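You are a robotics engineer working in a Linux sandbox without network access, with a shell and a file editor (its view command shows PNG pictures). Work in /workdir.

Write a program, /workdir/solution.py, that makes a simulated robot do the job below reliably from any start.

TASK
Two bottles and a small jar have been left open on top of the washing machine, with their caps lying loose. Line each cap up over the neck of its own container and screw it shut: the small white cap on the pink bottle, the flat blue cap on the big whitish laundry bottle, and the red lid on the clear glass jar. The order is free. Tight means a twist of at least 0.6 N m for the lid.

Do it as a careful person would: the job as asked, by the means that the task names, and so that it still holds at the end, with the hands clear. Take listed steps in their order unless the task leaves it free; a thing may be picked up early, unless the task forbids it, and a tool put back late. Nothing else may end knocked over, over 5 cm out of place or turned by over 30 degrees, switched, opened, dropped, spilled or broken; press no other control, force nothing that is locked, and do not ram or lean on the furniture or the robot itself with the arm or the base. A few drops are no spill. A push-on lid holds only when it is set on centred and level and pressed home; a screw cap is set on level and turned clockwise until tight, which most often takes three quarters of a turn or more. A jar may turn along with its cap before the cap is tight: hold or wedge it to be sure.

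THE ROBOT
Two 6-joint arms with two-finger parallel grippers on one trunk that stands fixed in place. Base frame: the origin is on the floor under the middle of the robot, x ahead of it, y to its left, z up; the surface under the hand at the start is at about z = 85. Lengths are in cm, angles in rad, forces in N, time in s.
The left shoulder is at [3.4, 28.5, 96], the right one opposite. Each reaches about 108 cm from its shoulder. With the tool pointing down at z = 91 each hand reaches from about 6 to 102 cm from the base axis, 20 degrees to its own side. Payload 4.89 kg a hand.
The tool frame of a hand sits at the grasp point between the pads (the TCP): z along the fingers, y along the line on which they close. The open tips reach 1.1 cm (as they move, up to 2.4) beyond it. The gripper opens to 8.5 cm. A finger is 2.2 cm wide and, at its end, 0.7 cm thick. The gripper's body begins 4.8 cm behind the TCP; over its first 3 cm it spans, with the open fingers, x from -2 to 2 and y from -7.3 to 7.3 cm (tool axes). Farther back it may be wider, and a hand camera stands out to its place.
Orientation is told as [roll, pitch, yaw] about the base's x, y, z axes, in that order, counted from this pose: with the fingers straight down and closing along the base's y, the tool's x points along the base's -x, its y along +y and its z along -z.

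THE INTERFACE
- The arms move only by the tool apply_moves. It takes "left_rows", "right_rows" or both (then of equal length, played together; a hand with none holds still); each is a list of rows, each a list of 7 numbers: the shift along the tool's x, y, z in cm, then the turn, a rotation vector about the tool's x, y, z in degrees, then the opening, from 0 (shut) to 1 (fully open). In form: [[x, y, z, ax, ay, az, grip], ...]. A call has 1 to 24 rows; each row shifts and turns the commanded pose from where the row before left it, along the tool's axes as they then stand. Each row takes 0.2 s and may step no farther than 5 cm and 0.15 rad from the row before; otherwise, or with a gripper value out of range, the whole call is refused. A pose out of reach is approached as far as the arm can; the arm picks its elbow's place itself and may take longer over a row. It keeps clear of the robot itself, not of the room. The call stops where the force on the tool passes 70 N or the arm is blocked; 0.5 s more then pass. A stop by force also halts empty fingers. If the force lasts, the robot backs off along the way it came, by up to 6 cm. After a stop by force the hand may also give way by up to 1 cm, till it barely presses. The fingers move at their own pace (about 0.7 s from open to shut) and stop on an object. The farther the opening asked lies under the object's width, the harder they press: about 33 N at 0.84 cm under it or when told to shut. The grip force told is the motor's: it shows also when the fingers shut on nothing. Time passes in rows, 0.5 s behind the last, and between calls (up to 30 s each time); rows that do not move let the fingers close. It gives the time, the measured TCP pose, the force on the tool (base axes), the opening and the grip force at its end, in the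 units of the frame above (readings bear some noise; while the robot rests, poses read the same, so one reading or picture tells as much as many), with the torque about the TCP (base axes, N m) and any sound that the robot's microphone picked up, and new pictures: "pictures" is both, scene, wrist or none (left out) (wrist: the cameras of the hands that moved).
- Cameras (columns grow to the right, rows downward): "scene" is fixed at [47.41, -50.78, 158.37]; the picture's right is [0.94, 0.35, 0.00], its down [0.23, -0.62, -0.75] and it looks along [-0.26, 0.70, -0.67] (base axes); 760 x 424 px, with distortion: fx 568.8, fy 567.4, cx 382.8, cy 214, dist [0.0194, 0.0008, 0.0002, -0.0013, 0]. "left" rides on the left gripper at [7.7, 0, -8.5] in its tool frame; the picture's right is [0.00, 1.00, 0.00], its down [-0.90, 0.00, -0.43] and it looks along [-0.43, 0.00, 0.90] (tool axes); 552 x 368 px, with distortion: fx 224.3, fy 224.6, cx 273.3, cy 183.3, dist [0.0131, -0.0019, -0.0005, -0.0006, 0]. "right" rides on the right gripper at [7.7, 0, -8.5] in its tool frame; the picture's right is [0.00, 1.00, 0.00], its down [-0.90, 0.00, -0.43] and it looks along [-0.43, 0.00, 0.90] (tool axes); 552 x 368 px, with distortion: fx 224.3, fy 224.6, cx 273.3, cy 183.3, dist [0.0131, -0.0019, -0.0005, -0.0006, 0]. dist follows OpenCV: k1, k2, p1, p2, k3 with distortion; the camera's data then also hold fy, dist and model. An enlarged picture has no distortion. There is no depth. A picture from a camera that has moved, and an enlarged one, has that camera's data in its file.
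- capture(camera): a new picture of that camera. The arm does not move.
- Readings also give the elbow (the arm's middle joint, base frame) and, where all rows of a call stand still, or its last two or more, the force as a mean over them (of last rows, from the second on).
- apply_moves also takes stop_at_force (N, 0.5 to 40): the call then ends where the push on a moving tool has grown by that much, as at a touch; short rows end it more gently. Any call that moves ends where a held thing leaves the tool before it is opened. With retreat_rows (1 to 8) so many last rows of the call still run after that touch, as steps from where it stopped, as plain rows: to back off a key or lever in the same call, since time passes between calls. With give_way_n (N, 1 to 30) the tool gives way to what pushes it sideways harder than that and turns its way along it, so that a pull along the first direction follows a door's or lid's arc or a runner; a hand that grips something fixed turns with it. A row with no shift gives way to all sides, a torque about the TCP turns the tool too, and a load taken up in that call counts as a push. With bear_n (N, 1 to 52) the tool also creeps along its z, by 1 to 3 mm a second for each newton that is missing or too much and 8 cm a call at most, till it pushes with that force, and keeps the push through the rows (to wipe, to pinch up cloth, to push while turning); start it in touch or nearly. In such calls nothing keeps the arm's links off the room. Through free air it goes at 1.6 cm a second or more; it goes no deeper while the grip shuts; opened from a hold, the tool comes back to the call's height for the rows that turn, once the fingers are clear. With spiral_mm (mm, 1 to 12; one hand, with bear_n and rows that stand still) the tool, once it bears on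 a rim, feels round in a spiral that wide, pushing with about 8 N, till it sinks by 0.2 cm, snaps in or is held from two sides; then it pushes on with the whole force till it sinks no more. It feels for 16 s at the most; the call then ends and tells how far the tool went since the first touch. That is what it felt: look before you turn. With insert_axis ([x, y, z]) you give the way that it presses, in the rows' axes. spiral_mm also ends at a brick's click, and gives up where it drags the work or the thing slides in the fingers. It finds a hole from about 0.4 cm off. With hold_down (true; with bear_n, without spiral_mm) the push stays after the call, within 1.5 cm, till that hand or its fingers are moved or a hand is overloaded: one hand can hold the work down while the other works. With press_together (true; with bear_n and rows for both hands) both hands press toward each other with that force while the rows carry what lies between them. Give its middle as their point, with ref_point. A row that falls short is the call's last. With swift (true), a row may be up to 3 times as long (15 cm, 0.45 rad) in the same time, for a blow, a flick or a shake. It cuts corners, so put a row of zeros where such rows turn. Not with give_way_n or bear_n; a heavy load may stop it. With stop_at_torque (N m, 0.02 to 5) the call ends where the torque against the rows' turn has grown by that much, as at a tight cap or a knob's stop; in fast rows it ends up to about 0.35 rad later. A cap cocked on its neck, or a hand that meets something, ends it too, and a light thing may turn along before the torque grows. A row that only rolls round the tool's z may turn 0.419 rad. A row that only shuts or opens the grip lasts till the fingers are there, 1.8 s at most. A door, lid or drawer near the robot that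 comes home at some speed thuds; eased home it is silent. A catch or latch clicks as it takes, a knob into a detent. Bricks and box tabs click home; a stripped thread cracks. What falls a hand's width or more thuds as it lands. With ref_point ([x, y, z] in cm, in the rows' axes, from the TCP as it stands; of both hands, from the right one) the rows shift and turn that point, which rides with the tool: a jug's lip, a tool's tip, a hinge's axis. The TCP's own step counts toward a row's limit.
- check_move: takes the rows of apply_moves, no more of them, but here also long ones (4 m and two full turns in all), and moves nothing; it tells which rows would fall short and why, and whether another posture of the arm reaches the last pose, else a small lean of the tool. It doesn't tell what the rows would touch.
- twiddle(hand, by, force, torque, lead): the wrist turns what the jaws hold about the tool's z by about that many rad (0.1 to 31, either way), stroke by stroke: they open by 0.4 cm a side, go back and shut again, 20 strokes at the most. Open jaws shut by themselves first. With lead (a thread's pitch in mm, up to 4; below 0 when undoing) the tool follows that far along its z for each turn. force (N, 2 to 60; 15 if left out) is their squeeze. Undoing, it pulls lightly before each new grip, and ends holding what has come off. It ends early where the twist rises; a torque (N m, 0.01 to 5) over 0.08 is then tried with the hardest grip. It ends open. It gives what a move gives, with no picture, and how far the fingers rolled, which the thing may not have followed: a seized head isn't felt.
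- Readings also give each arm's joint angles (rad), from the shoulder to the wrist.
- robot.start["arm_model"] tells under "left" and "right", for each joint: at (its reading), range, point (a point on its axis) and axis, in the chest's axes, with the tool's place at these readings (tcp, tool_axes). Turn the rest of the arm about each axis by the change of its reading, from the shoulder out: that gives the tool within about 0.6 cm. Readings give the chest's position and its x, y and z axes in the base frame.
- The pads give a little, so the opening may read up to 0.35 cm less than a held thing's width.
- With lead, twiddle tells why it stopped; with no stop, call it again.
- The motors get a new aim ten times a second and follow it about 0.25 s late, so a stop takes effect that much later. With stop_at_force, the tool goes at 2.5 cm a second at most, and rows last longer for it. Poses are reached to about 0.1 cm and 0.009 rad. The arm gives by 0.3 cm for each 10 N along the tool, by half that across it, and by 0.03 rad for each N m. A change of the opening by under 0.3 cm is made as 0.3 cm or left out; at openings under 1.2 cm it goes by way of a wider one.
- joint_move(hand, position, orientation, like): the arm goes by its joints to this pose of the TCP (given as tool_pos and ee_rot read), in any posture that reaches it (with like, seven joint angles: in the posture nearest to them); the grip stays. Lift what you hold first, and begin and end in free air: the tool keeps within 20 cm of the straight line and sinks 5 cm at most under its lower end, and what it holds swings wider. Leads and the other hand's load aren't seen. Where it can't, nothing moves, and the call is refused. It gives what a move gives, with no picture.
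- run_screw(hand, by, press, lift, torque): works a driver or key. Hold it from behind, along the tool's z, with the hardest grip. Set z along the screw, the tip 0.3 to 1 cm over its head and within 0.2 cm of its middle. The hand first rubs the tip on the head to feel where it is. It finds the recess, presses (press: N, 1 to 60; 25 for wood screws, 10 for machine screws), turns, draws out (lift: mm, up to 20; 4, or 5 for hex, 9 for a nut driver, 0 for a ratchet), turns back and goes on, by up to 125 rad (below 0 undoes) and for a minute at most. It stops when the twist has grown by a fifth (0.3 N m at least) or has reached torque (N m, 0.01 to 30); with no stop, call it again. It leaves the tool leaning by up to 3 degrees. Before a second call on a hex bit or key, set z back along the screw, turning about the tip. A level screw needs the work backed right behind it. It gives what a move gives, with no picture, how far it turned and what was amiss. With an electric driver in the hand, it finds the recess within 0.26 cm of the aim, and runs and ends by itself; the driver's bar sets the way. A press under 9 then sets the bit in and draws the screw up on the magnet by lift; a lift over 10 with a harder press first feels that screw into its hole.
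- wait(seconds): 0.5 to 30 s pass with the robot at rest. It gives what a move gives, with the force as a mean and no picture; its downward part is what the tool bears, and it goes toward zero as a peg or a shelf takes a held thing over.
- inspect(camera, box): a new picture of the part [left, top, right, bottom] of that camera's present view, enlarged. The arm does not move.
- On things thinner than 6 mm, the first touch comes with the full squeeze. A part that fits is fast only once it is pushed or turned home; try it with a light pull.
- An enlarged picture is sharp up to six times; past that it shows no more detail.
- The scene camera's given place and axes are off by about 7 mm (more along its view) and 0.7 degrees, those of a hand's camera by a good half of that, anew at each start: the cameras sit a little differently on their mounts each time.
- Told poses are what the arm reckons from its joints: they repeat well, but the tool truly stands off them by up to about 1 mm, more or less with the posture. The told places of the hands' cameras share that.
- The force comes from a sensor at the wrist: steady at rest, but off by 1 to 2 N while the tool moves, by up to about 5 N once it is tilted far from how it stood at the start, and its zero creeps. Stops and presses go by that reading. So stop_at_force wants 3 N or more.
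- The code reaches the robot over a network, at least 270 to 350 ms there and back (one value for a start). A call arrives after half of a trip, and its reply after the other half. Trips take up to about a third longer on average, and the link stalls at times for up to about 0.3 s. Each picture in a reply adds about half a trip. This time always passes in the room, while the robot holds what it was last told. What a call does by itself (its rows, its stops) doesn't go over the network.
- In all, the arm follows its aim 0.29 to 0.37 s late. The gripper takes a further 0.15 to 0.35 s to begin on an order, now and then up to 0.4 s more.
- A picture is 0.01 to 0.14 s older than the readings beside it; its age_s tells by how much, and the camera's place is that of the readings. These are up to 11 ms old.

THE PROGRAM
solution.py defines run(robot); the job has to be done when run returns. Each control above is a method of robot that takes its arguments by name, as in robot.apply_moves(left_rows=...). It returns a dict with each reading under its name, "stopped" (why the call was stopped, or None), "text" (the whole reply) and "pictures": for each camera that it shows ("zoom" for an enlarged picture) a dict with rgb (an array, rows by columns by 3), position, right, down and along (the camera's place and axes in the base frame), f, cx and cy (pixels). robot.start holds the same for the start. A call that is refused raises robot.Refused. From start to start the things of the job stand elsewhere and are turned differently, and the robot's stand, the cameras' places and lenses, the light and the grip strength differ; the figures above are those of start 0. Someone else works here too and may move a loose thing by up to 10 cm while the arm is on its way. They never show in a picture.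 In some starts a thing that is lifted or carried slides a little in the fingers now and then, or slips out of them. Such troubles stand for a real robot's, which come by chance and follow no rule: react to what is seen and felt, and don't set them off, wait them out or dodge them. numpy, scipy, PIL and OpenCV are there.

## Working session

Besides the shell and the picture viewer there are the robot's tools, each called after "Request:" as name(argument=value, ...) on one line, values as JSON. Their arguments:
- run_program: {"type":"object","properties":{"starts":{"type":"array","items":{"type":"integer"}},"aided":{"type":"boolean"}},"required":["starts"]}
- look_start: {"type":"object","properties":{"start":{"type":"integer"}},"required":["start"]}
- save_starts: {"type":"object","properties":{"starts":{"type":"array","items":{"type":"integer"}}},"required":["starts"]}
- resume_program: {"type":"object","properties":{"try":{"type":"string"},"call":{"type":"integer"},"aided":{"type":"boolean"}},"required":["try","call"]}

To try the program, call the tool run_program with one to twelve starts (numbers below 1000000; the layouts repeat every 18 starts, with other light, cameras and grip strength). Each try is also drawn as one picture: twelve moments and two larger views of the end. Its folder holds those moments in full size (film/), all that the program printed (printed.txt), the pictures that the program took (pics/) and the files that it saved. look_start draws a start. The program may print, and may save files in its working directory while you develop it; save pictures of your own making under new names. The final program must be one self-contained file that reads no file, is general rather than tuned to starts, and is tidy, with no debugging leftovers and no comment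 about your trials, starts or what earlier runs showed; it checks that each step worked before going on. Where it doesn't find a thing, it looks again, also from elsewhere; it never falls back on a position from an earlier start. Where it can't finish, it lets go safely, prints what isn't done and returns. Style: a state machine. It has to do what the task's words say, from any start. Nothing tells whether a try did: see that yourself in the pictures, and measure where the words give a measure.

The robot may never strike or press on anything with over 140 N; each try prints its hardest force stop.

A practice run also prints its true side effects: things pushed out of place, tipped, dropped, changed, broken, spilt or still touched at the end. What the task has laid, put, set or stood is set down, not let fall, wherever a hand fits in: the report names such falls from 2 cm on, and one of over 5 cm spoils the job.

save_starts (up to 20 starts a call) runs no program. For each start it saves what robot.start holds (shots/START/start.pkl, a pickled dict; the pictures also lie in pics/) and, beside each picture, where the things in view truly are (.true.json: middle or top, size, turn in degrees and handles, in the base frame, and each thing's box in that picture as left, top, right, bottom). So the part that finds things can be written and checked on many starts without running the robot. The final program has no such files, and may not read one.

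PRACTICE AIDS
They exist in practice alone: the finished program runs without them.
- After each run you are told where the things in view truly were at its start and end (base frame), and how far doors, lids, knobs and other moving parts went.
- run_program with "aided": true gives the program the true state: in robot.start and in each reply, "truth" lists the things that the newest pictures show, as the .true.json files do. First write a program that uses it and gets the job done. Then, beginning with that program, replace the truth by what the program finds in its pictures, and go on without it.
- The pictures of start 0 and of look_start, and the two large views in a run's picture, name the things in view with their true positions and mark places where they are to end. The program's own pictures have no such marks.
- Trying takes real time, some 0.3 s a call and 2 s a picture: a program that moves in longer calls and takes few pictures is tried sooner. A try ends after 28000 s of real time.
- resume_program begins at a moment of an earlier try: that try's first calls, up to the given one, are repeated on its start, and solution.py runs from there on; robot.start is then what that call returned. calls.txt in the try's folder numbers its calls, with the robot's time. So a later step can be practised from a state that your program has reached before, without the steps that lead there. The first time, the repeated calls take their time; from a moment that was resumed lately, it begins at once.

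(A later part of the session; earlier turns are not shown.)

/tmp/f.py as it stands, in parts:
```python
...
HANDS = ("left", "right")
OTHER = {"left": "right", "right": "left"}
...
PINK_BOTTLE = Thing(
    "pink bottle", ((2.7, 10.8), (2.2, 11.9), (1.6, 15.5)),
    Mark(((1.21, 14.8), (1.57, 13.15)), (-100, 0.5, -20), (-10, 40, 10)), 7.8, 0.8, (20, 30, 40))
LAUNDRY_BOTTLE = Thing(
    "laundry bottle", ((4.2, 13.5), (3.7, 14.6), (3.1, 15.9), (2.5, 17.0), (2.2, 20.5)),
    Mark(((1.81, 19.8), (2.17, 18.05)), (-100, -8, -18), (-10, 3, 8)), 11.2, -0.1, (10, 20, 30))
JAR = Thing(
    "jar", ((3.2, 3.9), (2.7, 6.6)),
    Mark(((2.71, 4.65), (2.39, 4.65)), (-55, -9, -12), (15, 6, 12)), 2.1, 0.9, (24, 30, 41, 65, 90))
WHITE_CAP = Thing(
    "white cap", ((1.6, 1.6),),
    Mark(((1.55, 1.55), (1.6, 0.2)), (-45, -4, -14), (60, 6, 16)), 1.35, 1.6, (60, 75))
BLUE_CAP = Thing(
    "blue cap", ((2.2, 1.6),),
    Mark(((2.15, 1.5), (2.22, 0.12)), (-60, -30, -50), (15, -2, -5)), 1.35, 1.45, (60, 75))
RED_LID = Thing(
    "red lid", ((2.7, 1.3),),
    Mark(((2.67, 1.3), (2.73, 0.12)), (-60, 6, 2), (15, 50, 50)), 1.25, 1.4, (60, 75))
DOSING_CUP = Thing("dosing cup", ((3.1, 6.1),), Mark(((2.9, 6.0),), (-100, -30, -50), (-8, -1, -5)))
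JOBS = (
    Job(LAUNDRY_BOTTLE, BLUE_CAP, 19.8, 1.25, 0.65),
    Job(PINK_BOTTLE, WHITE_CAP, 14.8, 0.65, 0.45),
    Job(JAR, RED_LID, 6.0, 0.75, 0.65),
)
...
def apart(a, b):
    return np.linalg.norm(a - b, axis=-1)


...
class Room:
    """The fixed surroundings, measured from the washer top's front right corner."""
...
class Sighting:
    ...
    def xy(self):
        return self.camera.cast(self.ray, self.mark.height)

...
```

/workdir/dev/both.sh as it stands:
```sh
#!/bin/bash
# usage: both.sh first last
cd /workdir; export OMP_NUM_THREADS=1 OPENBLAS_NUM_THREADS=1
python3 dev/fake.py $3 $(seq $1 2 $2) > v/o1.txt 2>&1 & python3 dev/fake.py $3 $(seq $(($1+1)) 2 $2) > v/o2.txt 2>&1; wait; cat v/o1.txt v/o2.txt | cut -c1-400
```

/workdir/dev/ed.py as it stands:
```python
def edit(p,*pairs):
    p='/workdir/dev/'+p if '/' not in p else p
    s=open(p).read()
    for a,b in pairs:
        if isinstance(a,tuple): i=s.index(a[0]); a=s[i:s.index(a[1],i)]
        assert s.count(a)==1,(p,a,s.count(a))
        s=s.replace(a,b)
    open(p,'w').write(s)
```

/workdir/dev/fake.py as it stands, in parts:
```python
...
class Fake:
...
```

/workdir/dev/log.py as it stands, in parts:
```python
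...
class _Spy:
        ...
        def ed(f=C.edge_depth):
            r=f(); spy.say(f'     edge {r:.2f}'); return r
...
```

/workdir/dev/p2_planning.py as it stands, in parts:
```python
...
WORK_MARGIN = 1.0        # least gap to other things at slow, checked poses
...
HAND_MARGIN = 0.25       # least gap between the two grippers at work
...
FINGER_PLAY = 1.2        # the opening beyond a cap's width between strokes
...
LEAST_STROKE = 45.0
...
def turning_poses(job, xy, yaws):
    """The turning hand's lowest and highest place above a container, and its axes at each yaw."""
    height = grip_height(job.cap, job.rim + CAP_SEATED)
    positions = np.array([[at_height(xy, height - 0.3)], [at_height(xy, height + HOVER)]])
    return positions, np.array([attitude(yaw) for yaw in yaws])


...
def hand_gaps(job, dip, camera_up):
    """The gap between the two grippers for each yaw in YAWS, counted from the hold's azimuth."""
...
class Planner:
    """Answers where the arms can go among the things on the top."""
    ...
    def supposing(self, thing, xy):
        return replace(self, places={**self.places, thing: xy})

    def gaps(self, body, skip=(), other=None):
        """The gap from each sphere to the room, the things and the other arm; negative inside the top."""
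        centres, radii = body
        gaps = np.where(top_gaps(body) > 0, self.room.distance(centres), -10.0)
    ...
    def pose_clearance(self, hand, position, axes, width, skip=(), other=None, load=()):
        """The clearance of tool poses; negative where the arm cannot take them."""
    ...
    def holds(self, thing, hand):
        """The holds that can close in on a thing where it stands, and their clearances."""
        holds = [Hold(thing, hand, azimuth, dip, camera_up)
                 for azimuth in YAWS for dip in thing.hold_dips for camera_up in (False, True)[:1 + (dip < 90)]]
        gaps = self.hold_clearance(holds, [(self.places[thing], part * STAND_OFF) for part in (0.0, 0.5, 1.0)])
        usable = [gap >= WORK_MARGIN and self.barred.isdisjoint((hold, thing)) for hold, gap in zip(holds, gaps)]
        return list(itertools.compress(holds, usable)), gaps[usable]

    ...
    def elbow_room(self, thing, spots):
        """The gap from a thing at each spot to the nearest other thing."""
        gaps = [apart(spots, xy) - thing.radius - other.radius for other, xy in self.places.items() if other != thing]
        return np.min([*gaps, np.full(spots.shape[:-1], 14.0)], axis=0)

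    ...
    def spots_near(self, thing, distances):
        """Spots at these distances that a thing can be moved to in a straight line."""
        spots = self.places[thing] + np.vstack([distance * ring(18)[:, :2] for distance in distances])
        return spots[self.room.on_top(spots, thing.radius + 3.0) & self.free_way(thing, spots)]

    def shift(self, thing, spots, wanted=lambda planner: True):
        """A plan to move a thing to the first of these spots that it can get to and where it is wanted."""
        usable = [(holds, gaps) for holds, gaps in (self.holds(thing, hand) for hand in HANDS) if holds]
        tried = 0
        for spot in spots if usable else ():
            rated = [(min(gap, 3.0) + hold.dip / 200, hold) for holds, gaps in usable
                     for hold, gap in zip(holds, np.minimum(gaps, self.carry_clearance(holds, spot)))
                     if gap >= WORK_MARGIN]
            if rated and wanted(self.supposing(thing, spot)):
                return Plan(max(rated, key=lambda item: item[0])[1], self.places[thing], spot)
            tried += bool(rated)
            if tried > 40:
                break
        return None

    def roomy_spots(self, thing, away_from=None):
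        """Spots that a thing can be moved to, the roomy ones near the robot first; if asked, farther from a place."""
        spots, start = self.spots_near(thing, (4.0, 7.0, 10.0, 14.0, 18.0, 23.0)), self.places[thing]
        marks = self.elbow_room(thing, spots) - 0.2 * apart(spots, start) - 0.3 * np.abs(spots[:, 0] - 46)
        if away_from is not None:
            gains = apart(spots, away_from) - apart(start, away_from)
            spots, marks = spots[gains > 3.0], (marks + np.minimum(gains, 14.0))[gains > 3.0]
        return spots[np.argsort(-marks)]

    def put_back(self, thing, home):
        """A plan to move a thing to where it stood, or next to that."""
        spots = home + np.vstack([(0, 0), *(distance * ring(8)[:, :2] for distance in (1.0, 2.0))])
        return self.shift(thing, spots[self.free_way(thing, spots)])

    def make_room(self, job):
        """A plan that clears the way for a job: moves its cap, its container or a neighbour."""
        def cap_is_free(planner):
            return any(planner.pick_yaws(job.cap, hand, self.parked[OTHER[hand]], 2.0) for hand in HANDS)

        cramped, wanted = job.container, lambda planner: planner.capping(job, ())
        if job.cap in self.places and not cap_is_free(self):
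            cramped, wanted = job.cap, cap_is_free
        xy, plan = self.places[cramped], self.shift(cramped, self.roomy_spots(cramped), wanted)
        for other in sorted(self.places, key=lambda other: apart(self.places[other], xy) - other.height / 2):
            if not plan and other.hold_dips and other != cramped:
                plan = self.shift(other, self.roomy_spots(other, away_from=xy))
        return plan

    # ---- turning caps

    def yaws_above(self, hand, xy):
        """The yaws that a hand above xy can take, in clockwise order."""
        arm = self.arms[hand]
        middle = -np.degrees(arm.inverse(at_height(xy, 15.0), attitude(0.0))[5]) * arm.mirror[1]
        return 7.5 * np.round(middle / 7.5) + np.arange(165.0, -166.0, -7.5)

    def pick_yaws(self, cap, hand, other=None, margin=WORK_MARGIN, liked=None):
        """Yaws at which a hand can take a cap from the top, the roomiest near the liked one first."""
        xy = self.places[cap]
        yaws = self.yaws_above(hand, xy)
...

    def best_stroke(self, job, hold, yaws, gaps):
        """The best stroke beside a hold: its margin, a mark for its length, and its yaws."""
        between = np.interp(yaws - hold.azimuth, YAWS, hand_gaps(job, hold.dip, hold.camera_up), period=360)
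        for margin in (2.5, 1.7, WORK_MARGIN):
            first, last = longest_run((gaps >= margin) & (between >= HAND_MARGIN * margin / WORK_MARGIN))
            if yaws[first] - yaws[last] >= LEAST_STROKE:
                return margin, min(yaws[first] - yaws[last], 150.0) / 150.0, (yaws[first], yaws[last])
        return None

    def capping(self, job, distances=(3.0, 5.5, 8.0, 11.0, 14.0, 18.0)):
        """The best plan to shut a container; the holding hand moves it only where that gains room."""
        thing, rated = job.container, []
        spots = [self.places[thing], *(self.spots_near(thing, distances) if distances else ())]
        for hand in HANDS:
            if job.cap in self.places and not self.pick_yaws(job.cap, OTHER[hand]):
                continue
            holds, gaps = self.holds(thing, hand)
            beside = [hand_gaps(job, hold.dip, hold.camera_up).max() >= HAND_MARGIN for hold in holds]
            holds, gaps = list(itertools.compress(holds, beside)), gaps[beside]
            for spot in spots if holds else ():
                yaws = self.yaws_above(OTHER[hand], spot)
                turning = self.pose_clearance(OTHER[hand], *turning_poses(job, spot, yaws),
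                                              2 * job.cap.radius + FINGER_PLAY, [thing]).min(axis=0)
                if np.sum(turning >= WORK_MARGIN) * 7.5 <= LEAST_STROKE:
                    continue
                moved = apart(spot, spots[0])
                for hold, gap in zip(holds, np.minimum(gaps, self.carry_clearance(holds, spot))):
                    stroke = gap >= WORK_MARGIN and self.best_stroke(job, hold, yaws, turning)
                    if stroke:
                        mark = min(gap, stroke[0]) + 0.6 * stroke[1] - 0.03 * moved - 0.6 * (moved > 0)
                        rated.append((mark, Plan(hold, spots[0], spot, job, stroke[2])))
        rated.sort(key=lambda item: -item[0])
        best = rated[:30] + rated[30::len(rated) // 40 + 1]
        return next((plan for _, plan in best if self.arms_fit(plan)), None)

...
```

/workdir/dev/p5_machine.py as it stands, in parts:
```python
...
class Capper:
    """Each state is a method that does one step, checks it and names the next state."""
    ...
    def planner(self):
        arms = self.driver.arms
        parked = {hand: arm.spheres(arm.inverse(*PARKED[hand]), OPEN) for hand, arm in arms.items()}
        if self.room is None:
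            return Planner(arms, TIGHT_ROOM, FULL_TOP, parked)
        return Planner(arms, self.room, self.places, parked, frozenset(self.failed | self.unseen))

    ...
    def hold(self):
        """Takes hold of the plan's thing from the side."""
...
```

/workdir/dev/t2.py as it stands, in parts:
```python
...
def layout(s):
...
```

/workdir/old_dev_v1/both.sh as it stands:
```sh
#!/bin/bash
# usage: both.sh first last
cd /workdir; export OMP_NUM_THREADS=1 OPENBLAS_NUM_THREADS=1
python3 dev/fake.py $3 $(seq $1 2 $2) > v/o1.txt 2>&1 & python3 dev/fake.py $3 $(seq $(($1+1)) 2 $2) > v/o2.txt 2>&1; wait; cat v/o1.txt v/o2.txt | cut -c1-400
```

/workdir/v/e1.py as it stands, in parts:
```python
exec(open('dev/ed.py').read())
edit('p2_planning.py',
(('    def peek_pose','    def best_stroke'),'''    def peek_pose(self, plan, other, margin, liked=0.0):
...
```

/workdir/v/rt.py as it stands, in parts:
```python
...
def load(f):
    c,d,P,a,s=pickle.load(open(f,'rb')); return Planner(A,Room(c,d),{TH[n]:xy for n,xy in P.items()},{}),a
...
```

```bash
cd /workdir; export OMP_NUM_THREADS=1 OPENBLAS_NUM_THREADS=1; A=""; B=""; for s in 100 101 102 103; do for L in 0 2 4 6 8 10 12 14 16; do A="$A $L:$((s+10*L))"; B="$B $((L+1)):$((s+10*L+10))"; done; done; timeout 560 python3 dev/plan_only.py $A > v/o1.txt 2>&1 & timeout 560 python3 dev/plan_only.py $B > v/o2.txt 2>&1; wait; cat v/o1.txt v/o2.txt | cut -c1-200
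```

```text
0:100 3 strays=0 n=5 cpu=10 CAPl CAPp j(34,9) CAPj j(48,9)
2:120 3 strays=0 n=5 cpu=8 CAPl CAPp j(44,10) CAPj j(62,10)
4:140 3 strays=0 n=5 cpu=11 CAPl CAPp j(38,6) CAPj j(60,14)
6:160 3 strays=0 n=3 cpu=8 CAPl CAPp CAPj
8:180 3 strays=0 n=9 cpu=29 CAPl CAPp p(47,14) l(35,-2) j(51,-2) CAPj j(65,-2) l(57,-10) p(64,8)
10:200 3 strays=0 n=5 cpu=7 CAPl CAPp j(44,12) CAPj j(67,12)
12:220 3 strays=0 n=3 cpu=11 CAPl CAPp CAPj
14:240 3 strays=0 n=5 cpu=9 CAPl CAPp j(43,16) CAPj j(56,20)
16:260 3 strays=0 n=6 cpu=10 CAPl CAPp j(44,11) j(48,10) CAPj j(62,11)
0:101 3 strays=0 n=5 cpu=9 CAPl CAPp j(42,4) CAPj j(48,9)
2:121 3 strays=0 n=8 cpu=18 CAPl w(45,21) p(53,30) CAPp j(45,16) CAPj j(62,10) p(63,27)
4:141 3 strays=0 n=5 cpu=11 CAPl CAPp j(38,6) CAPj j(60,14)
6:161 3 strays=0 n=3 cpu=7 CAPl CAPp CAPj
8:181 3 strays=0 n=7 cpu=20 CAPl CAPp p(46,14) l(37,1) CAPj l(53,-5) p(63,8)
10:201 3 strays=0 n=5 cpu=6 CAPl CAPp j(44,11) CAPj j(62,11)
12:221 3 strays=0 n=3 cpu=9 CAPl CAPp CAPj
14:241 3 strays=0 n=5 cpu=6 CAPl CAPp j(43,16) CAPj j(56,20)
16:261 3 strays=0 n=5 cpu=8 CAPl CAPp j(47,8) CAPj j(58,17)
0:102 3 strays=0 n=5 cpu=7 CAPl CAPp j(41,6) CAPj j(47,9)
2:122 3 strays=0 n=11 cpu=43 CAPl w(41,15) p(50,32) p(47,32) p(50,32) p(46,32) CAPp j(45,16) CAPj j(62,10) p(61,23)
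4:142 3 strays=0 n=5 cpu=11 CAPl CAPp j(38,6) CAPj j(60,14)
6:162 3 strays=0 n=3 cpu=6 CAPl CAPp CAPj
8:182 3 strays=0 n=10 cpu=23 CAPl CAPp r(38,-17) p(47,14) l(37,1) j(52,-6) CAPj j(65,-1) l(54,-5) p(63,8)
10:202 3 strays=0 n=5 cpu=10 CAPl CAPp j(43,11) CAPj j(61,11)
12:222 3 strays=0 n=5 cpu=13 CAPl CAPp j(41,17) CAPj j(52,26)
14:242 3 strays=0 n=5 cpu=11 CAPl CAPp j(47,14) CAPj j(55,21)
16:262 3 strays=0 n=5 cpu=7 CAPl CAPp j(48,10) CAPj j(62,10)
0:103 3 strays=0 n=5 cpu=9 CAPl CAPp j(37,8) CAPj j(47,8)
2:123 3 strays=0 n=12 cpu=20 l(54,-3) CAPl w(42,15) p(53,31) p(49,33) CAPp r(34,-10) j(49,15) CAPj j(62,10) p(60,19) l(56,0)
4:143 3 strays=0 n=6 cpu=10 CAPp b(37,6) CAPl j(38,6) CAPj j(60,14)
6:163 3 strays=0 n=5 cpu=13 CAPl p(46,27) CAPp CAPj p(50,27)
8:183 3 strays=0 n=9 cpu=33 CAPl CAPp p(46,14) l(34,-3) j(51,-2) CAPj j(65,-2) l(51,-10) p(63,8)
10:203 3 strays=0 n=5 cpu=9 CAPl CAPp j(43,11) CAPj j(61,11)
12:223 3 strays=0 n=3 cpu=11 CAPl CAPp CAPj
14:243 3 strays=0 n=7 cpu=19 CAPl p(47,38) CAPp j(46,17) CAPj j(56,21) p(55,31)
16:263 3 strays=0 n=5 cpu=8 CAPl CAPp j(44,11) CAPj j(62,11)
1:110 3 strays=0 n=5 cpu=10 CAPl CAPp j(47,15) CAPj j(64,9)
3:130 3 strays=0 n=7 cpu=13 CAPl CAPp p(39,28) j(42,11) CAPj j(59,17) p(50,19)
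5:150 3 strays=0 n=3 cpu=4 CAPl CAPp CAPj
7:170 3 strays=0 n=5 cpu=12 CAPl CAPp j(47,4) CAPj j(64,19)
9:190 3 strays=0 n=3 cpu=7 CAPl CAPp CAPj
11:210 3 strays=0 n=3 cpu=8 CAPl CAPp CAPj
13:230 3 strays=0 n=5 cpu=12 CAPl CAPp j(53,4) CAPj j(55,14)
15:250 3 strays=0 n=3 cpu=8 CAPl CAPp CAPj
17:270 3 strays=0 n=3 cpu=6 CAPl CAPp CAPj
1:111 3 strays=0 n=5 cpu=10 CAPl CAPp j(48,13) CAPj j(66,13)
3:131 3 strays=0 n=5 cpu=7 CAPl CAPp l(72,25) CAPj l(61,5)
5:151 3 strays=0 n=3 cpu=4 CAPl CAPp CAPj
7:171 3 strays=0 n=11 cpu=56 CAPl CAPp r(39,-16) p(34,27) l(36,4) l(33,2) j(53,10) CAPj j(64,19) l(53,-2) p(47,22)
9:191 3 strays=0 n=6 cpu=11 CAPl w(31,9) CAPp j(42,17) CAPj j(50,10)
11:211 3 strays=0 n=4 cpu=6 CAPp CAPj b(43,5) CAPl
13:231 3 strays=0 n=7 cpu=22 CAPl CAPp p(39,31) j(48,12) CAPj j(66,12) p(48,16)
15:251 3 strays=0 n=3 cpu=11 CAPl CAPj CAPp
17:271 3 strays=0 n=3 cpu=6 CAPl CAPp CAPj
1:112 3 strays=0 n=5 cpu=10 CAPl CAPp j(41,18) CAPj j(63,10)
3:132 3 strays=0 n=7 cpu=13 CAPl CAPp p(39,27) j(45,12) CAPj j(59,17) p(50,18)
5:152 3 strays=0 n=3 cpu=5 CAPl CAPp CAPj
7:172 2 strays=0 n=15 cpu=108 CAPl CAPp p(35,17) l(51,-16) p(33,7) p(34,-3) p(32,-6) r(38,-16) r(34,-17) l(44,-15) l(48,7) l(51,-10) r(37,-12) l(53,-2) p(48,21)
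9:192 3 strays=0 n=4 cpu=7 CAPl CAPj w(32,9) CAPp
11:212 3 strays=0 n=3 cpu=7 CAPl CAPp CAPj
13:232 3 strays=0 n=3 cpu=9 CAPl CAPp CAPj
15:252 3 strays=0 n=3 cpu=8 CAPl CAPp CAPj
17:272 3 strays=0 n=3 cpu=7 CAPl CAPp CAPj
1:113 3 strays=0 n=5 cpu=11 CAPl CAPp j(41,17) CAPj j(63,9)
3:133 3 strays=0 n=7 cpu=12 CAPl CAPp p(39,28) j(42,11) CAPj j(59,17) p(50,19)
5:153 3 strays=0 n=4 cpu=14 CAPj w(38,-12) CAPl CAPp
7:173 3 strays=0 n=9 cpu=39 CAPl CAPp p(34,26) l(56,-16) j(47,12) CAPj j(64,18) l(53,-2) p(47,21)
9:193 3 strays=0 n=3 cpu=6 CAPl CAPp CAPj
11:213 3 strays=0 n=4 cpu=9 CAPl CAPp r(33,8) CAPj
13:233 3 strays=0 n=5 cpu=12 CAPl CAPp j(39,8) CAPj j(62,8)
15:253 3 strays=0 n=3 cpu=7 CAPl CAPp CAPj
17:273 3 strays=0 n=6 cpu=12 CAPl CAPj w(34,20) p(50,35) CAPp p(67,29)
```

```bash
cd /workdir; cat > dev/j4.py <<'EOF'
import sys
argv0=sys.argv[1:]; sys.argv=['x']
src0=open('dev/plan_only.py').read()
exec(src0.split("if __name__=='__main__':\n  for")[0])
def play(st,P,c,seed):
    C=Capper(Fake(st,P,c)); C.room=Room(c); job=JOBS[2]
    print(c,{t.name[:3]:xy.round(1).tolist() for t,xy in P.items()})
    for drop in ([],[PINK_BOTTLE],[LAUNDRY_BOTTLE],[PINK_BOTTLE,LAUNDRY_BOTTLE]):
        C.places={t:xy for t,xy in P.items() if t not in [WHITE_CAP,BLUE_CAP]+drop}
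        pl=C.planner(); b=pl.shift(JAR,pl.roomy_spots(JAR),lambda p:p.capping(job,()))
        print('  ',[t.name for t in drop],[[f"{h[0]}{o.azimuth:.0f}/{o.dip}{'u'*o.camera_up}:{g:.1f}" for o,g in zip(*pl.holds(JAR,h))][:8] for h in HANDS],b and fmt(b,C.places))
argv=argv0
exec("if 1:\n  for"+src0.split("if __name__=='__main__':\n  for")[1])
EOF
export OMP_NUM_THREADS=1 OPENBLAS_NUM_THREADS=1; python3 dev/j4.py 7:172 7:171 > v/o1.txt 2>&1 & python3 dev/j4.py 7:0 7:173 > v/o2.txt 2>&1; wait; cat v/o1.txt v/o2.txt | cut -c1-330
```

```text
[ 26. -23.] {'pin': [47.7, 21.4], 'lau': [53.4, -1.7], 'jar': [68.8, 26.7], 'blu': [38.2, 16.1], 'red': [37.4, -11.7], 'whi': [38.2, 1.0], 'dos': [70.0, -13.3]}
   [] [['l-15/65:1.8', 'l-15/65u:1.8', 'l-8/41:1.4', 'l-8/65:2.3', 'l0/65:1.5', 'l38/65:1.3', 'l38/65u:1.3', 'l45/65:1.8'], []] None
   ['pink bottle'] [['l-15/65:1.8', 'l-15/65u:1.8', 'l-8/41:2.1', 'l-8/65:2.8', 'l0/41:3.5', 'l0/65:3.2', 'l8/41:4.8', 'l8/65:3.6'], ['r-22/41:2.8', 'r-22/41u:2.8', 'r-15/41:2.1', 'r-15/41u:2.1', 'r-8/30u:1.3']] None
   ['laundry bottle'] [['l-15/65:1.8', 'l-15/65u:1.8', 'l-8/41:1.4', 'l-8/65:2.3', 'l0/65:1.5', 'l38/65:1.3', 'l38/65u:1.3', 'l45/65:1.8'], ['r-15/65:2.3', 'r-15/65u:2.3', 'r-8/65:1.8', 'r-8/65u:1.8', 'r0/65:1.4', 'r0/65u:1.4', 'r8/65:1.5', 'r8/65u:1.5']] None
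   ['pink bottle', 'laundry bottle'] [['l-15/65:1.8', 'l-15/65u:1.8', 'l-8/41:2.1', 'l-8/65:2.8', 'l0/41:3.5', 'l0/65:3.2', 'l8/41:4.8', 'l8/65:3.6'], ['r-22/41:9.6', 'r-22/41u:9.6', 'r-15/41:10.8', 'r-15/41u:10.8', 'r-15/65:5.4', 'r-15/65u:5.4', 'r-8/30u:11.5', 'r-8/41:11.1']] shift jar l az0 d65 [-17.6 -14.8]
7:172 None
[ 25.8 -22.8] {'pin': [47.5, 21.8], 'lau': [53.2, -1.7], 'jar': [63.8, 18.5], 'blu': [37.9, 16.4], 'red': [44.4, -7.3], 'whi': [38.1, 1.3], 'dos': [69.9, -13.2]}
   [] [['l-112/65:1.1', 'l-112/65u:1.1', 'l-68/65:1.2', 'l-68/65u:1.2', 'l-60/65:1.8', 'l-60/65u:1.8', 'l-52/65:2.7', 'l-52/65u:2.7'], ['r-52/65:1.3', 'r-52/65u:1.3', 'r120/65:1.3', 'r120/65u:1.3', 'r128/65:1.0', 'r128/65u:1.0', 'r135/65:1.2', 'r135/65u:1.2']] None
   ['pink bottle'] [['l-112/65:1.1', 'l-112/65u:1.1', 'l-68/65:1.2', 'l-68/65u:1.2', 'l-60/65:1.8', 'l-60/65u:1.8', 'l-52/65:2.7', 'l-52/65u:2.7'], ['r-52/65:1.3', 'r-52/65u:1.3', 'r-45/41:2.9', 'r-45/41u:2.9', 'r-38/41:2.7', 'r-38/41u:2.7', 'r-30/41:2.3', 'r-30/41u:2.3']] shift jar l az45 d65 [-18.   0.]
   ['laundry bottle'] [['l-112/65:1.1', 'l-112/65u:1.1', 'l-68/65:1.2', 'l-68/65u:1.2', 'l-60/65:1.8', 'l-60/65u:1.8', 'l-52/65:2.7', 'l-52/65u:2.7'], ['r-52/65:2.8', 'r-52/65u:2.8', 'r-45/65:3.7', 'r-45/65u:3.7', 'r-38/65:2.9', 'r-38/65u:4.6', 'r-30/65:1.2', 'r-30/65u:3.4']] shift jar l az68 d65 [-13.8 -11.6]
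   ['pink bottle', 'laundry bottle'] [['l-112/65:1.1', 'l-112/65u:1.1', 'l-68/65:1.2', 'l-68/65u:1.2', 'l-60/65:1.8', 'l-60/65u:1.8', 'l-52/65:2.7', 'l-52/65u:2.7'], ['r-52/65:2.8', 'r-52/65u:2.8', 'r-45/41:9.7', 'r-45/41u:9.7', 'r-45/65:3.7', 'r-45/65u:3.7', 'r-38/41:11.9', 'r-38/41u:11.9']] shift jar l az45 d65 [-18.   0.]
7:171 None
[ 26. -23.] {'pin': [47.2, 21.7], 'lau': [53.1, -1.7], 'jar': [63.7, 18.6], 'blu': [38.0, 16.3], 'red': [37.0, -11.7], 'whi': [38.0, 1.3], 'dos': [70.0, -13.0]}
   [] [['l-60/65:1.5', 'l-60/65u:1.5', 'l-52/65:2.3', 'l-52/65u:2.3', 'l-45/65:2.3', 'l-45/65u:2.3', 'l-38/65:1.7', 'l-38/65u:1.7'], ['r-52/65:1.3', 'r-52/65u:1.3', 'r112/65:1.0', 'r112/65u:1.0', 'r120/65:1.4', 'r120/65u:1.4', 'r128/65:1.1', 'r128/65u:1.1']] None
   ['pink bottle'] [['l-60/65:1.5', 'l-60/65u:1.5', 'l-52/65:2.3', 'l-52/65u:2.3', 'l-45/65:2.8', 'l-45/65u:2.8', 'l-38/65:3.0', 'l-38/65u:3.0'], ['r-52/65:1.3', 'r-52/65u:1.3', 'r-45/41:2.9', 'r-45/41u:2.9', 'r-38/41:2.7', 'r-38/41u:2.7', 'r-30/41:2.3', 'r-30/41u:2.3']] shift jar l az52 d65u [-18.   0.]
   ['laundry bottle'] [['l-60/65:1.5', 'l-60/65u:1.5', 'l-52/65:2.3', 'l-52/65u:2.3', 'l-45/65:2.3', 'l-45/65u:2.3', 'l-38/65:1.7', 'l-38/65u:1.7'], ['r-52/65:2.8', 'r-52/65u:2.8', 'r-45/65:3.8', 'r-45/65u:3.8', 'r-38/65:3.2', 'r-38/65u:4.6', 'r-30/65:1.5', 'r-30/65u:3.7']] shift jar l az68 d65 [-17.6 -14.8]
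   ['pink bottle', 'laundry bottle'] [['l-60/65:1.5', 'l-60/65u:1.5', 'l-52/65:2.3', 'l-52/65u:2.3', 'l-45/65:2.8', 'l-45/65u:2.8', 'l-38/65:3.0', 'l-38/65u:3.0'], ['r-52/65:2.8', 'r-52/65u:2.8', 'r-45/41:9.4', 'r-45/41u:9.4', 'r-45/65:3.8', 'r-45/65u:3.8', 'r-38/41:11.9', 'r-38/41u:11.9']] shift jar l az52 d65 [-18.   0.]
7:0 None
[ 26.2 -23. ] {'pin': [47.0, 21.3], 'lau': [53.3, -1.9], 'jar': [63.8, 17.9], 'blu': [38.1, 15.9], 'red': [43.6, -9.5], 'whi': [38.1, 1.1], 'dos': [70.2, -13.4]}
   [] [['l-112/65:1.3', 'l-112/65u:1.3', 'l-68/65:1.4', 'l-68/65u:1.4', 'l-60/65:2.0', 'l-60/65u:2.0', 'l-52/65:2.7', 'l-52/65u:2.7'], ['r-60/65:1.3', 'r-60/65u:1.3', 'r-52/65:1.4', 'r-52/65u:1.4', 'r120/65:1.5', 'r120/65u:1.5', 'r128/65:1.1', 'r128/65u:1.1']] None
   ['pink bottle'] [['l-112/65:1.3', 'l-112/65u:1.3', 'l-68/65:1.4', 'l-68/65u:1.4', 'l-60/65:2.0', 'l-60/65u:2.0', 'l-52/65:2.7', 'l-52/65u:2.7'], ['r-60/65:1.3', 'r-60/65u:1.3', 'r-52/65:1.4', 'r-52/65u:1.4', 'r-45/41:2.8', 'r-45/41u:2.8', 'r-38/41:2.7', 'r-38/41u:2.7']] shift jar l az45 d65 [-18.   0.]
   ['laundry bottle'] [['l-112/65:1.3', 'l-112/65u:1.3', 'l-68/65:1.4', 'l-68/65u:1.4', 'l-60/65:2.0', 'l-60/65u:2.0', 'l-52/65:2.7', 'l-52/65u:2.7'], ['r-60/65:2.1', 'r-60/65u:2.1', 'r-52/65:2.9', 'r-52/65u:2.9', 'r-45/65:3.9', 'r-45/65u:3.9', 'r-38/65:3.2', 'r-38/65u:4.6']] shift jar l az68 d65 [-13.8 -11.6]
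   ['pink bottle', 'laundry bottle'] [['l-112/65:1.3', 'l-112/65u:1.3', 'l-68/65:1.4', 'l-68/65u:1.4', 'l-60/65:2.0', 'l-60/65u:2.0', 'l-52/65:2.7', 'l-52/65u:2.7'], ['r-60/65:2.1', 'r-60/65u:2.1', 'r-52/65:2.9', 'r-52/65u:2.9', 'r-45/41:10.0', 'r-45/41u:10.0', 'r-45/65:3.9', 'r-45/65u:3.9']] shift jar l az45 d65 [-18.   0.]
7:173 None
```

```bash
cd /workdir; python3 - <<'EOF'
exec(open('dev/ed.py').read())
edit('p2_planning.py',
('''        return replace(self, places={**self.places, thing: xy})
''','''        return replace(self, places={**self.places, thing: xy})

    def without(self, thing):
        return replace(self, places={other: xy for other, xy in self.places.items() if other != thing})
'''),
('''    def shift(self, thing, spots, wanted=lambda planner: True):''','''    def shift(self, thing, spots, wanted=lambda planner: True, most_tries=40):'''),
('''            if tried > 40:''','''            if tried > most_tries:'''),
(('    def roomy_spots(self','    def put_back('),
'''    def roomy_spots(self, thing, away_from=None):
        """Spots that a thing can be moved to, the roomy ones near the robot first; if asked, farther from a place."""
        spots, start = self.spots_near(thing, (4.0, 7.0, 10.0, 14.0, 18.0, 23.0)), self.places[thing]
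        marks = self.elbow_room(thing, spots) - 0.2 * apart(spots, start) - 0.3 * np.abs(spots[:, 0] - 46)
        if away_from is None:
            return spots[np.argsort(-marks)]
        gains = apart(spots, away_from) - apart(start, away_from)
        order = np.argsort(np.maximum(spots[:, 0] - 56, 0) - marks - 0.5 * np.minimum(gains, 14.0))
        return spots[order][gains[order] > 3.0]

'''),
(('    def make_room(self','    # ---- turning caps'),
'''    def make_room(self, job):
        """A plan that clears the way for a job: moves its cap or its container, else a neighbour."""
        def cap_is_free(planner):
            return any(planner.pick_yaws(job.cap, hand, self.parked[OTHER[hand]], 2.0) for hand in HANDS)

        def own_shift(planner):
            return planner.shift(cramped, planner.roomy_spots(cramped), wanted)

        def helped(planner):
            return wanted(planner) or own_shift(planner)

        cramped, wanted = job.container, lambda planner: planner.capping(job, ())
        if job.cap in self.places and not cap_is_free(self):
            cramped, wanted = job.cap, cap_is_free
        xy, plan = self.places[cramped], own_shift(self)
        neighbours = sorted((other for other in self.places if other.hold_dips and other != cramped),
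                            key=lambda other: apart(self.places[other], xy) - other.height / 2)
        for other in neighbours[:3]:
            if not plan and helped(self.without(other)):
                plan = self.shift(other, self.roomy_spots(other, away_from=xy)[::2], helped, most_tries=10)
        for other in neighbours:
            plan = plan or self.shift(other, self.roomy_spots(other, away_from=xy))
        return plan

'''))
EOF
export OMP_NUM_THREADS=1 OPENBLAS_NUM_THREADS=1; timeout 560 python3 dev/plan_only.py 7:0 7:171 7:173 3:131 2:122 7:172 > v/o1.txt 2>&1 & timeout 560 python3 dev/plan_only.py 8:1 8:7 8:180 8:182 7:1 7:2 2:123 13:231 > v/o2.txt 2>&1; wait; cat v/o1.txt v/o2.txt | cut -c1-200
```

```text
7:0 3 strays=0 n=7 cpu=30 CAPl CAPp p(36,31) j(46,19) CAPj j(64,19) p(47,22)
7:171 3 strays=0 n=8 cpu=28 CAPl CAPp r(39,-16) p(37,31) j(46,18) CAPj j(64,18) p(47,22)
7:173 3 strays=0 n=7 cpu=27 CAPl CAPp p(36,30) j(46,18) CAPj j(64,18) p(47,21)
3:131 3 strays=0 n=7 cpu=7 CAPl CAPp l(54,-7) j(41,6) CAPj j(54,11) l(61,5)
2:122 3 strays=0 n=11 cpu=29 CAPl w(41,15) p(50,32) p(47,32) p(50,32) p(46,32) CAPp j(45,16) CAPj j(62,10) p(61,23)
7:172 2 strays=0 n=15 cpu=314 CAPl CAPp p(37,12) l(51,-16) p(35,9) p(32,7) p(34,-3) p(33,-7) r(38,-16) p(32,-11) p(44,8) p(38,4) r(37,-12) l(53,-2) p(48,21)
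8:1 3 strays=0 n=7 cpu=65 CAPl CAPp p(42,-0) j(47,14) CAPj j(65,-1) p(63,8)
8:7 3 strays=0 n=7 cpu=73 CAPl CAPp p(42,-0) j(47,14) CAPj j(65,-1) p(63,8)
8:180 3 strays=0 n=7 cpu=16 CAPl CAPp p(46,22) j(48,5) CAPj j(65,-1) p(64,8)
8:182 3 strays=0 n=8 cpu=75 CAPl CAPp r(38,-17) p(42,0) j(48,14) CAPj j(65,-1) p(63,8)
7:1 3 strays=0 n=7 cpu=32 CAPl CAPp p(42,30) j(47,13) CAPj j(64,19) p(47,22)
7:2 3 strays=0 n=7 cpu=30 CAPl CAPp p(36,30) j(46,19) CAPj j(64,19) p(47,21)
2:123 3 strays=0 n=12 cpu=13 l(54,-3) CAPl w(42,15) p(53,31) p(49,33) CAPp r(34,-10) j(49,15) CAPj j(62,10) p(60,19) l(56,0)
13:231 3 strays=0 n=7 cpu=17 CAPl CAPp p(44,33) j(48,12) CAPj j(66,12) p(48,16)
```

```bash
cd /workdir; python3 - <<'EOF'
exec(open('dev/ed.py').read())
edit('p2_planning.py',
('''    def without(self, thing):
        return replace(self, places={other: xy for other, xy in self.places.items() if other != thing})
''','''    def without(self, *things):
        return replace(self, places={thing: xy for thing, xy in self.places.items() if thing not in things})
'''),
(('        for other in neighbours[:3]:','        for other in neighbours:'),
'''        for other, *later in itertools.chain(*(itertools.combinations(neighbours[:3], count) for count in (1, 2))):
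            if not plan and helped(self.without(other, *later)):
                plan = self.shift(other, self.roomy_spots(other, away_from=xy)[::2],
                                  lambda planner: helped(planner.without(*later)), most_tries=10)
'''),
('''        """A plan that clears the way for a job: moves its cap or its container, else a neighbour."""''',
'''        """A plan that clears the way for a job.

        It moves the job's cap or container; else a neighbour to where that helps, at once or with a second
        neighbour moved later; else any neighbour farther off.
        """'''))
EOF
export OMP_NUM_THREADS=1 OPENBLAS_NUM_THREADS=1; timeout 400 python3 dev/plan_only.py 7:172 7:174 7:175 7:176 7:177 > v/o1.txt 2>&1 & timeout 400 python3 dev/plan_only.py 8:2 8:3 8:184 8:185 8:186 8:187 > v/o2.txt 2>&1; wait; cat v/o1.txt v/o2.txt | cut -c1-200
```

```text
8:2 3 strays=0 n=7 cpu=73 CAPl CAPp p(42,-1) j(47,14) CAPj j(65,-1) p(63,7)
8:3 3 strays=0 n=7 cpu=79 CAPl CAPp p(42,-1) j(47,13) CAPj j(65,-2) p(64,7)
8:184 3 strays=0 n=7 cpu=34 CAPl CAPp p(46,23) j(51,7) CAPj j(73,-1) p(63,8)
8:185 3 strays=0 n=7 cpu=19 CAPl l(45,21) CAPp j(47,-1) CAPj j(65,-1) l(56,1)
8:186 3 strays=0 n=7 cpu=8 CAPl CAPp l(36,10) j(52,-6) CAPj j(65,-1) l(54,-5)
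8:187 3 strays=0 n=7 cpu=75 CAPl CAPp p(42,-0) j(47,13) CAPj j(65,-1) p(63,8)
```

```bash
cd /workdir; cat > dev/j5.py <<'EOF'
import sys,cProfile,pstats
sys.argv=['x']
exec(open('dev/plan_only.py').read().split("if __name__=='__main__':\n  for")[0])
st=pickle.load(open(f'shots/7/start.pkl','rb')); P,c=layout(7)
C=Capper(Fake(st,P,c)); C.room=Room(c); job=JOBS[2]
C.places={t:np.array(v,float) for t,v in {JAR:(68.8,26.7),DOSING_CUP:(70.1,-13),RED_LID:(37.4,-11.7),PINK_BOTTLE:(47.7,21.4),LAUNDRY_BOTTLE:(53.4,-1.7)}.items()}
sh=Planner.shift
def shift(self,thing,spots,*a,**k):
    t=time.time(); r=sh(self,thing,spots,*a,**k); print('  ',thing.name,len(spots),{q.name[:3]:xy.round().tolist() for q,xy in self.places.items() if q.height>8},r and r.spot.round(),f'{time.time()-t:.1f}',flush=True); return r
Planner.shift=shift
pr=cProfile.Profile(); pr.enable()
p=C.planner().make_room(job); print(fmt(p,C.places))
pr.disable(); pstats.Stats(pr).sort_stats('cumtime').print_stats(16)
EOF
export OMP_NUM_THREADS=1 OPENBLAS_NUM_THREADS=1; timeout 300 python3 dev/j5.py 2>&1 | cut -c1-150
```

```text
   jar 47 {'pin': [48.0, 21.0], 'lau': [53.0, -2.0]} None 7.4
   jar 51 {'lau': [53.0, -2.0]} None 7.6
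   jar 47 {'pin': [48.0, 21.0]} None 7.5
   jar 47 {'pin': [48.0, 21.0], 'lau': [53.0, -2.0]} None 6.7
   jar 51 {} [51. 12.] 3.3
   jar 51 {'pin': [37.0, 12.0]} None 8.9
   jar 51 {'pin': [35.0, 17.0]} [51. 12.] 7.9
   pink bottle 16 {'pin': [48.0, 21.0], 'lau': [53.0, -2.0]} [35. 17.] 17.3
shift pink l az52 d40 [-13.2  -4.8]
         11218720 function calls (11036856 primitive calls) in 50.095 seconds

   Ordered by: cumulative time
   List reduced from 286 to 16 due to restriction <16>

   ncalls  tottime  percall  cumtime  percall filename:lineno(function)
        1    0.000    0.000   50.247   50.247 <string>:539(make_room)
      8/6    0.001    0.000   49.684    8.281 /workdir/dev/j5.py:8(shift)
      8/6    0.019    0.002   49.683    8.280 <string>:509(shift)
        7    0.000    0.000   49.227    7.032 <string>:548(own_shift)
     1021    0.084    0.000   45.131    0.044 <string>:469(hold_clearance)
     1782    0.081    0.000   43.374    0.024 <string>:453(pose_clearance)
        6    0.000    0.000   42.671    7.112 <string>:551(helped)
      258    0.002    0.000   42.663    0.165 <string>:554(<lambda>)
      258    0.121    0.000   42.662    0.165 <string>:628(capping)
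      532    0.169    0.000   38.953    0.073 <string>:480(holds)
     1767    0.921    0.001   38.302    0.022 <string>:441(gaps)
     1541    0.147    0.000   30.721    0.020 <string>:323(arm_gaps)
     1548    6.318    0.004   30.566    0.020 <string>:316(gaps_to)
        2    0.000    0.000   17.125    8.562 <string>:563(<lambda>)
     1548   15.330    0.010   15.330    0.010 {built-in method scipy.spatial._distance_pybind.cdist_euclidean}
```

```bash
cd /workdir; python3 - <<'EOF'
exec(open('dev/ed.py').read())
edit('p2_planning.py',
(('        for hand in HANDS:\n            if job.cap in self.places and not self.pick_yaws','                moved = apart(spot, spots[0])'),
'''        for hand in HANDS:
            turnings = list(self.turning_room(job, OTHER[hand], spots))
            if not turnings or job.cap in self.places and not self.pick_yaws(job.cap, OTHER[hand]):
                continue
            holds, gaps = self.holds(thing, hand)
            beside = [hand_gaps(job, hold.dip, hold.camera_up).max() >= HAND_MARGIN for hold in holds]
            holds, gaps = list(itertools.compress(holds, beside)), gaps[beside]
            for spot, yaws, turning in turnings if holds else ():
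'''),
('''    def best_stroke(self''','''    def turning_room(self, job, hand, spots):
        """The spots at which a hand has room to turn a cap, each with the hand's yaws and its gap at them."""
        for spot in spots:
            yaws = self.yaws_above(hand, spot)
            gaps = self.pose_clearance(hand, *turning_poses(job, spot, yaws), 2 * job.cap.radius + FINGER_PLAY,
                                       [job.container]).min(axis=0)
            if np.sum(gaps >= WORK_MARGIN) * 7.5 > LEAST_STROKE:
                yield spot, yaws, gaps

    def best_stroke(self'''),
('(4.0, 7.0, 10.0, 14.0, 18.0, 23.0)','(4.0, 7.0, 10.0, 14.0, 18.0, 23.0, 28.0)'))
EOF
export OMP_NUM_THREADS=1 OPENBLAS_NUM_THREADS=1; timeout 300 python3 dev/plan_only.py 7:172 7:174 7:175 7:176 7:177 > v/o1.txt 2>&1 & timeout 300 python3 dev/plan_only.py 8:2 8:3 8:184 8:185 8:186 8:187 7:0 7:1 > v/o2.txt 2>&1; wait; cat v/o1.txt v/o2.txt | cut -c1-200
```

```text
7:172 3 strays=0 n=7 cpu=43 CAPl CAPp l(51,-16) j(47,9) CAPj j(69,27) l(53,-2)
7:174 3 strays=0 n=7 cpu=17 CAPl CAPp l(50,-15) j(45,4) CAPj j(71,14) l(53,-2)
7:175 3 strays=0 n=7 cpu=33 CAPl CAPp p(47,29) j(47,12) CAPj j(64,18) p(48,22)
7:176 3 strays=0 n=7 cpu=15 CAPl CAPp p(36,31) j(46,12) CAPj j(63,19) p(47,22)
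7:177 3 strays=0 n=7 cpu=19 CAPl CAPp p(36,31) j(46,18) CAPj j(64,18) p(47,22)
8:2 3 strays=0 n=7 cpu=18 CAPl CAPp p(42,25) j(47,14) CAPj j(65,-1) p(63,7)
8:3 3 strays=0 n=7 cpu=16 CAPl CAPp p(52,27) j(44,16) CAPj j(65,-2) p(64,7)
8:184 3 strays=0 n=7 cpu=13 CAPl CAPp p(46,23) j(46,8) CAPj j(73,-1) p(63,8)
8:185 3 strays=0 n=7 cpu=15 CAPl l(45,21) CAPp j(47,-1) CAPj j(65,-1) l(56,1)
8:186 3 strays=0 n=7 cpu=8 CAPl CAPp l(36,10) j(52,-6) CAPj j(65,-1) l(54,-5)
8:187 3 strays=0 n=7 cpu=18 CAPl CAPp p(42,26) j(47,13) CAPj j(65,-1) p(63,8)
7:0 3 strays=0 n=6 cpu=13 CAPl CAPp j(37,9) j(34,7) CAPj j(64,19)
7:1 3 strays=0 n=7 cpu=16 CAPl CAPp p(42,30) j(47,13) CAPj j(64,19) p(47,22)
```

```bash
cd /workdir; timeout 570 dev/both.sh 0 17 v | sed 's/cal[0-9]* | //' | cut -c1-330
```

```text
The blue cap is tight, at 1.28 N m.
The white cap is tight, at 0.68 N m.
The red lid is tight, at 0.80 N m.
0 3 t=455 calls=198 pics=84 worst=(1.13, 'hold') off=0.1 cpu=21 CAP laun l az-120 d20 [-3.  0.] s330 | CAP pink r az142 d30  s330 | shift jar l az-8 d41 [-14.   0.] | CAP jar l az-105 d24u  s60 | shift jar l az-8 d41 [14.1  0. ]
The blue cap is tight, at 1.28 N m.
The white cap is tight, at 0.68 N m.
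The red lid is tight, at 0.80 N m.
2 3 t=615 calls=263 pics=111 worst=(0.94, 'feel_rim') off=0.1 cpu=21 CAP laun r az-8 d20 [-2.3 -1.9] s330 | shift whit l az-22 d60 [-7.  12.1] | shift pink l az15 d40 [-10.7   9. ] | CAP pink l az30 d40 [-8.  0.] s60 | shift jar l az-98 d65u [-16.9   6.2] | CAP jar l az-158 d24u  s60 | shift jar l az-98 d65u [16.9 -6.1] | shift 
The blue cap is tight, at 1.28 N m.
The white cap is tight, at 0.68 N m.
The red lid is tight, at 0.80 N m.
4 3 t=565 calls=251 pics=88 worst=(-0.46, 'survey', 'left', array([ 51.,  33., 123.]), 18, -0.5, True, 1) off=0.1 cpu=17 CAP laun r az-8 d20 [-8.4 -7.1] s330 | CAP pink l az15 d30  s330 | shift jar r az22 d41u [-21.6  -7.9] | CAP jar l az-165 d24u  s60 | shift jar r az22 d41 [21.6  7.9]
The blue cap is tight, at 1.28 N m.
The white cap is tight, at 0.68 N m.
The red lid is tight, at 0.80 N m.
6 3 t=432 calls=207 pics=71 worst=(1.2, 'tighten') off=0.1 cpu=15 CAP laun r az38 d20 [-7.5  2.7] s330 | CAP pink r az150 d40 [-2.3 -1.9] s60 | CAP jar l az-135 d24u [-2.3 -1.9] s60
The blue cap is tight, at 1.28 N m.
The white cap is tight, at 0.68 N m.
The red lid is tight, at 0.80 N m.
8 3 t=592 calls=254 pics=104 worst=(1.09, 'carry') off=0.1 cpu=28 CAP laun r az8 d20 [-3.  0.] s330 | CAP pink l az-45 d30 [-14.   0.] s330 | shift pink r az-38 d40 [-21.4  18. ] | shift jar l az-90 d65u [-17.6  14.8] | CAP jar l az-150 d24u  s60 | shift jar l az-90 d65u [ 17.6 -14.7] | shift pink r az-38 d40 [ 21.5 -18. ]
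The blue cap is tight, at 1.28 N m.
The white cap is tight, at 0.68 N m.
The red lid is tight, at 0.80 N m.
10 3 t=481 calls=211 pics=87 worst=(1.22, 'tighten') off=0.1 cpu=10 CAP laun r az0 d20 [-8.4  7.1] s330 | CAP pink l az-38 d40 [-16.9  -6.2] s60 | shift jar l az22 d65 [-18.   0.] | CAP jar l az-128 d24u  s60 | shift jar l az22 d65 [18. -0.]
The blue cap is tight, at 1.28 N m.
The white cap is tight, at 0.68 N m.
The red lid is tight, at 0.80 N m.
12 3 t=389 calls=172 pics=67 worst=(1.15, 'run_down') off=0.0 cpu=13 CAP laun r az8 d20  s330 | CAP pink l az30 d30  s330 | CAP jar l az-135 d24u [-2.8 -1. ] s60
The blue cap is tight, at 1.28 N m.
The white cap is tight, at 0.68 N m.
The red lid is tight, at 0.80 N m.
14 3 t=509 calls=227 pics=88 worst=(0.9, 'feel_rim') off=0.1 cpu=14 CAP laun r az0 d30 [-6.1  5.1] s330 | CAP pink l az22 d40 [-10.3  -3.8] s60 | shift jar l az30 d65 [-13.2  -4.8] | CAP jar l az-180 d24u  s60 | shift jar l az30 d65 [13.1  4.8]
The blue cap is tight, at 1.28 N m.
The white cap is tight, at 0.68 N m.
The red lid is tight, at 0.80 N m.
16 3 t=476 calls=203 pics=83 worst=(1.2, 'tighten') off=0.1 cpu=11 CAP laun r az0 d20 [-5.5  9.5] s330 | CAP pink l az15 d30 [-18.   0.] s330 | shift jar l az8 d65 [-18.   0.] | CAP jar l az-75 d24u  s60 | shift jar l az8 d65 [17.9  0.1]
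The blue cap is tight, at 1.28 N m.
The white cap is tight, at 0.68 N m.
The red lid is tight, at 0.80 N m.
1 3 t=459 calls=196 pics=86 worst=(1.19, 'tighten') off=0.0 cpu=14 CAP laun r az0 d20  s330 | CAP pink l az15 d30 [-18.   0.] s330 | shift jar l az0 d65 [-16.9   6.2] | CAP jar r az142 d24u  s60 | shift jar l az0 d65 [16.8 -6.1]
The blue cap is tight, at 1.28 N m.
The white cap is tight, at 0.68 N m.
The red lid is tight, at 0.80 N m.
3 3 t=570 calls=251 pics=96 worst=(-1.3, 'survey', 'left', array([ 50.,  34., 121.]), 18, -1.3, True, 1) off=0.1 cpu=21 CAP laun r az45 d20 [-10.3   3.8] s330 | CAP pink l az8 d40 [-2.8 -1. ] s60 | shift pink r az15 d40 [-7.  12.1] | shift jar r az-15 d41 [-16.9  -6.2] | CAP jar l az-150 d24u  s60 | shift jar r az-15 d41 [16.9  
The blue cap is tight, at 1.28 N m.
The white cap is tight, at 0.68 N m.
The red lid is tight, at 0.80 N m.
5 3 t=430 calls=187 pics=71 worst=(1.12, 'tighten') off=0.1 cpu=8 CAP laun r az0 d20 [-7.5  2.7] s330 | CAP pink l az22 d30 [-18.   0.] s330 | CAP jar l az-75 d24u  s105
The blue cap is tight, at 1.28 N m.
The white cap is tight, at 0.68 N m.
The red lid is tight, at 0.80 N m.
7 3 t=550 calls=237 pics=96 worst=(1.12, 'tighten') off=0.1 cpu=32 CAP laun l az-128 d10u [-2.8  1. ] s330 | CAP pink l az8 d30  s330 | shift pink r az30 d40 [-10.7   9. ] | shift jar l az60 d65u [-18.   0.] | CAP jar l az-158 d24u  s60 | shift jar l az60 d65u [18. -0.] | shift pink r az30 d40 [10.7 -9. ]
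The blue cap is tight, at 1.28 N m.
The red lid is tight, at 0.80 N m.
The white cap is tight, at 0.68 N m.
9 3 t=408 calls=178 pics=79 worst=(1.19, 'tighten') off=0.0 cpu=12 CAP laun r az0 d20  s330 | CAP jar l az-142 d24u  s45 | shift whit l az15 d60 [-7.  12.1] | CAP pink r az135 d20  s330
The blue cap is tight, at 1.28 N m.
The white cap is tight, at 0.68 N m.
The red lid is tight, at 0.80 N m.
11 3 t=389 calls=178 pics=69 worst=(1.15, 'line_up') off=0.1 cpu=13 CAP laun r az-8 d20  s330 | CAP pink l az8 d30  s330 | CAP jar l az-112 d24u [-7.5  2.7] s60
The blue cap is tight, at 1.28 N m.
The white cap is tight, at 0.68 N m.
The red lid is tight, at 0.80 N m.
13 3 t=455 calls=201 pics=82 worst=(1.19, 'tighten') off=0.1 cpu=15 CAP laun r az-8 d20 [-2.8  4.8] s330 | CAP pink l az0 d30  s330 | shift jar l az60 d65u [-16.9  -6.2] | CAP jar l az-158 d24u  s60 | shift jar l az60 d65u [17.   6.2]
The blue cap is tight, at 1.28 N m.
The white cap is tight, at 0.68 N m.
The red lid is tight, at 0.80 N m.
15 3 t=395 calls=183 pics=68 worst=(1.17, 'tighten') off=0.1 cpu=12 CAP laun l az-128 d10 [-0.5  3. ] s330 | CAP pink r az150 d30  s330 | CAP jar l az-150 d24u  s60
The blue cap is tight, at 1.28 N m.
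The white cap is tight, at 0.68 N m.
The red lid is tight, at 0.80 N m.
17 3 t=435 calls=195 pics=69 worst=(1.16, 'tighten') off=0.0 cpu=10 CAP laun l az-135 d10  s330 | CAP pink l az22 d30 [-16.9   6.2] s330 | CAP jar l az-112 d24u [0.5 3. ] s60
```

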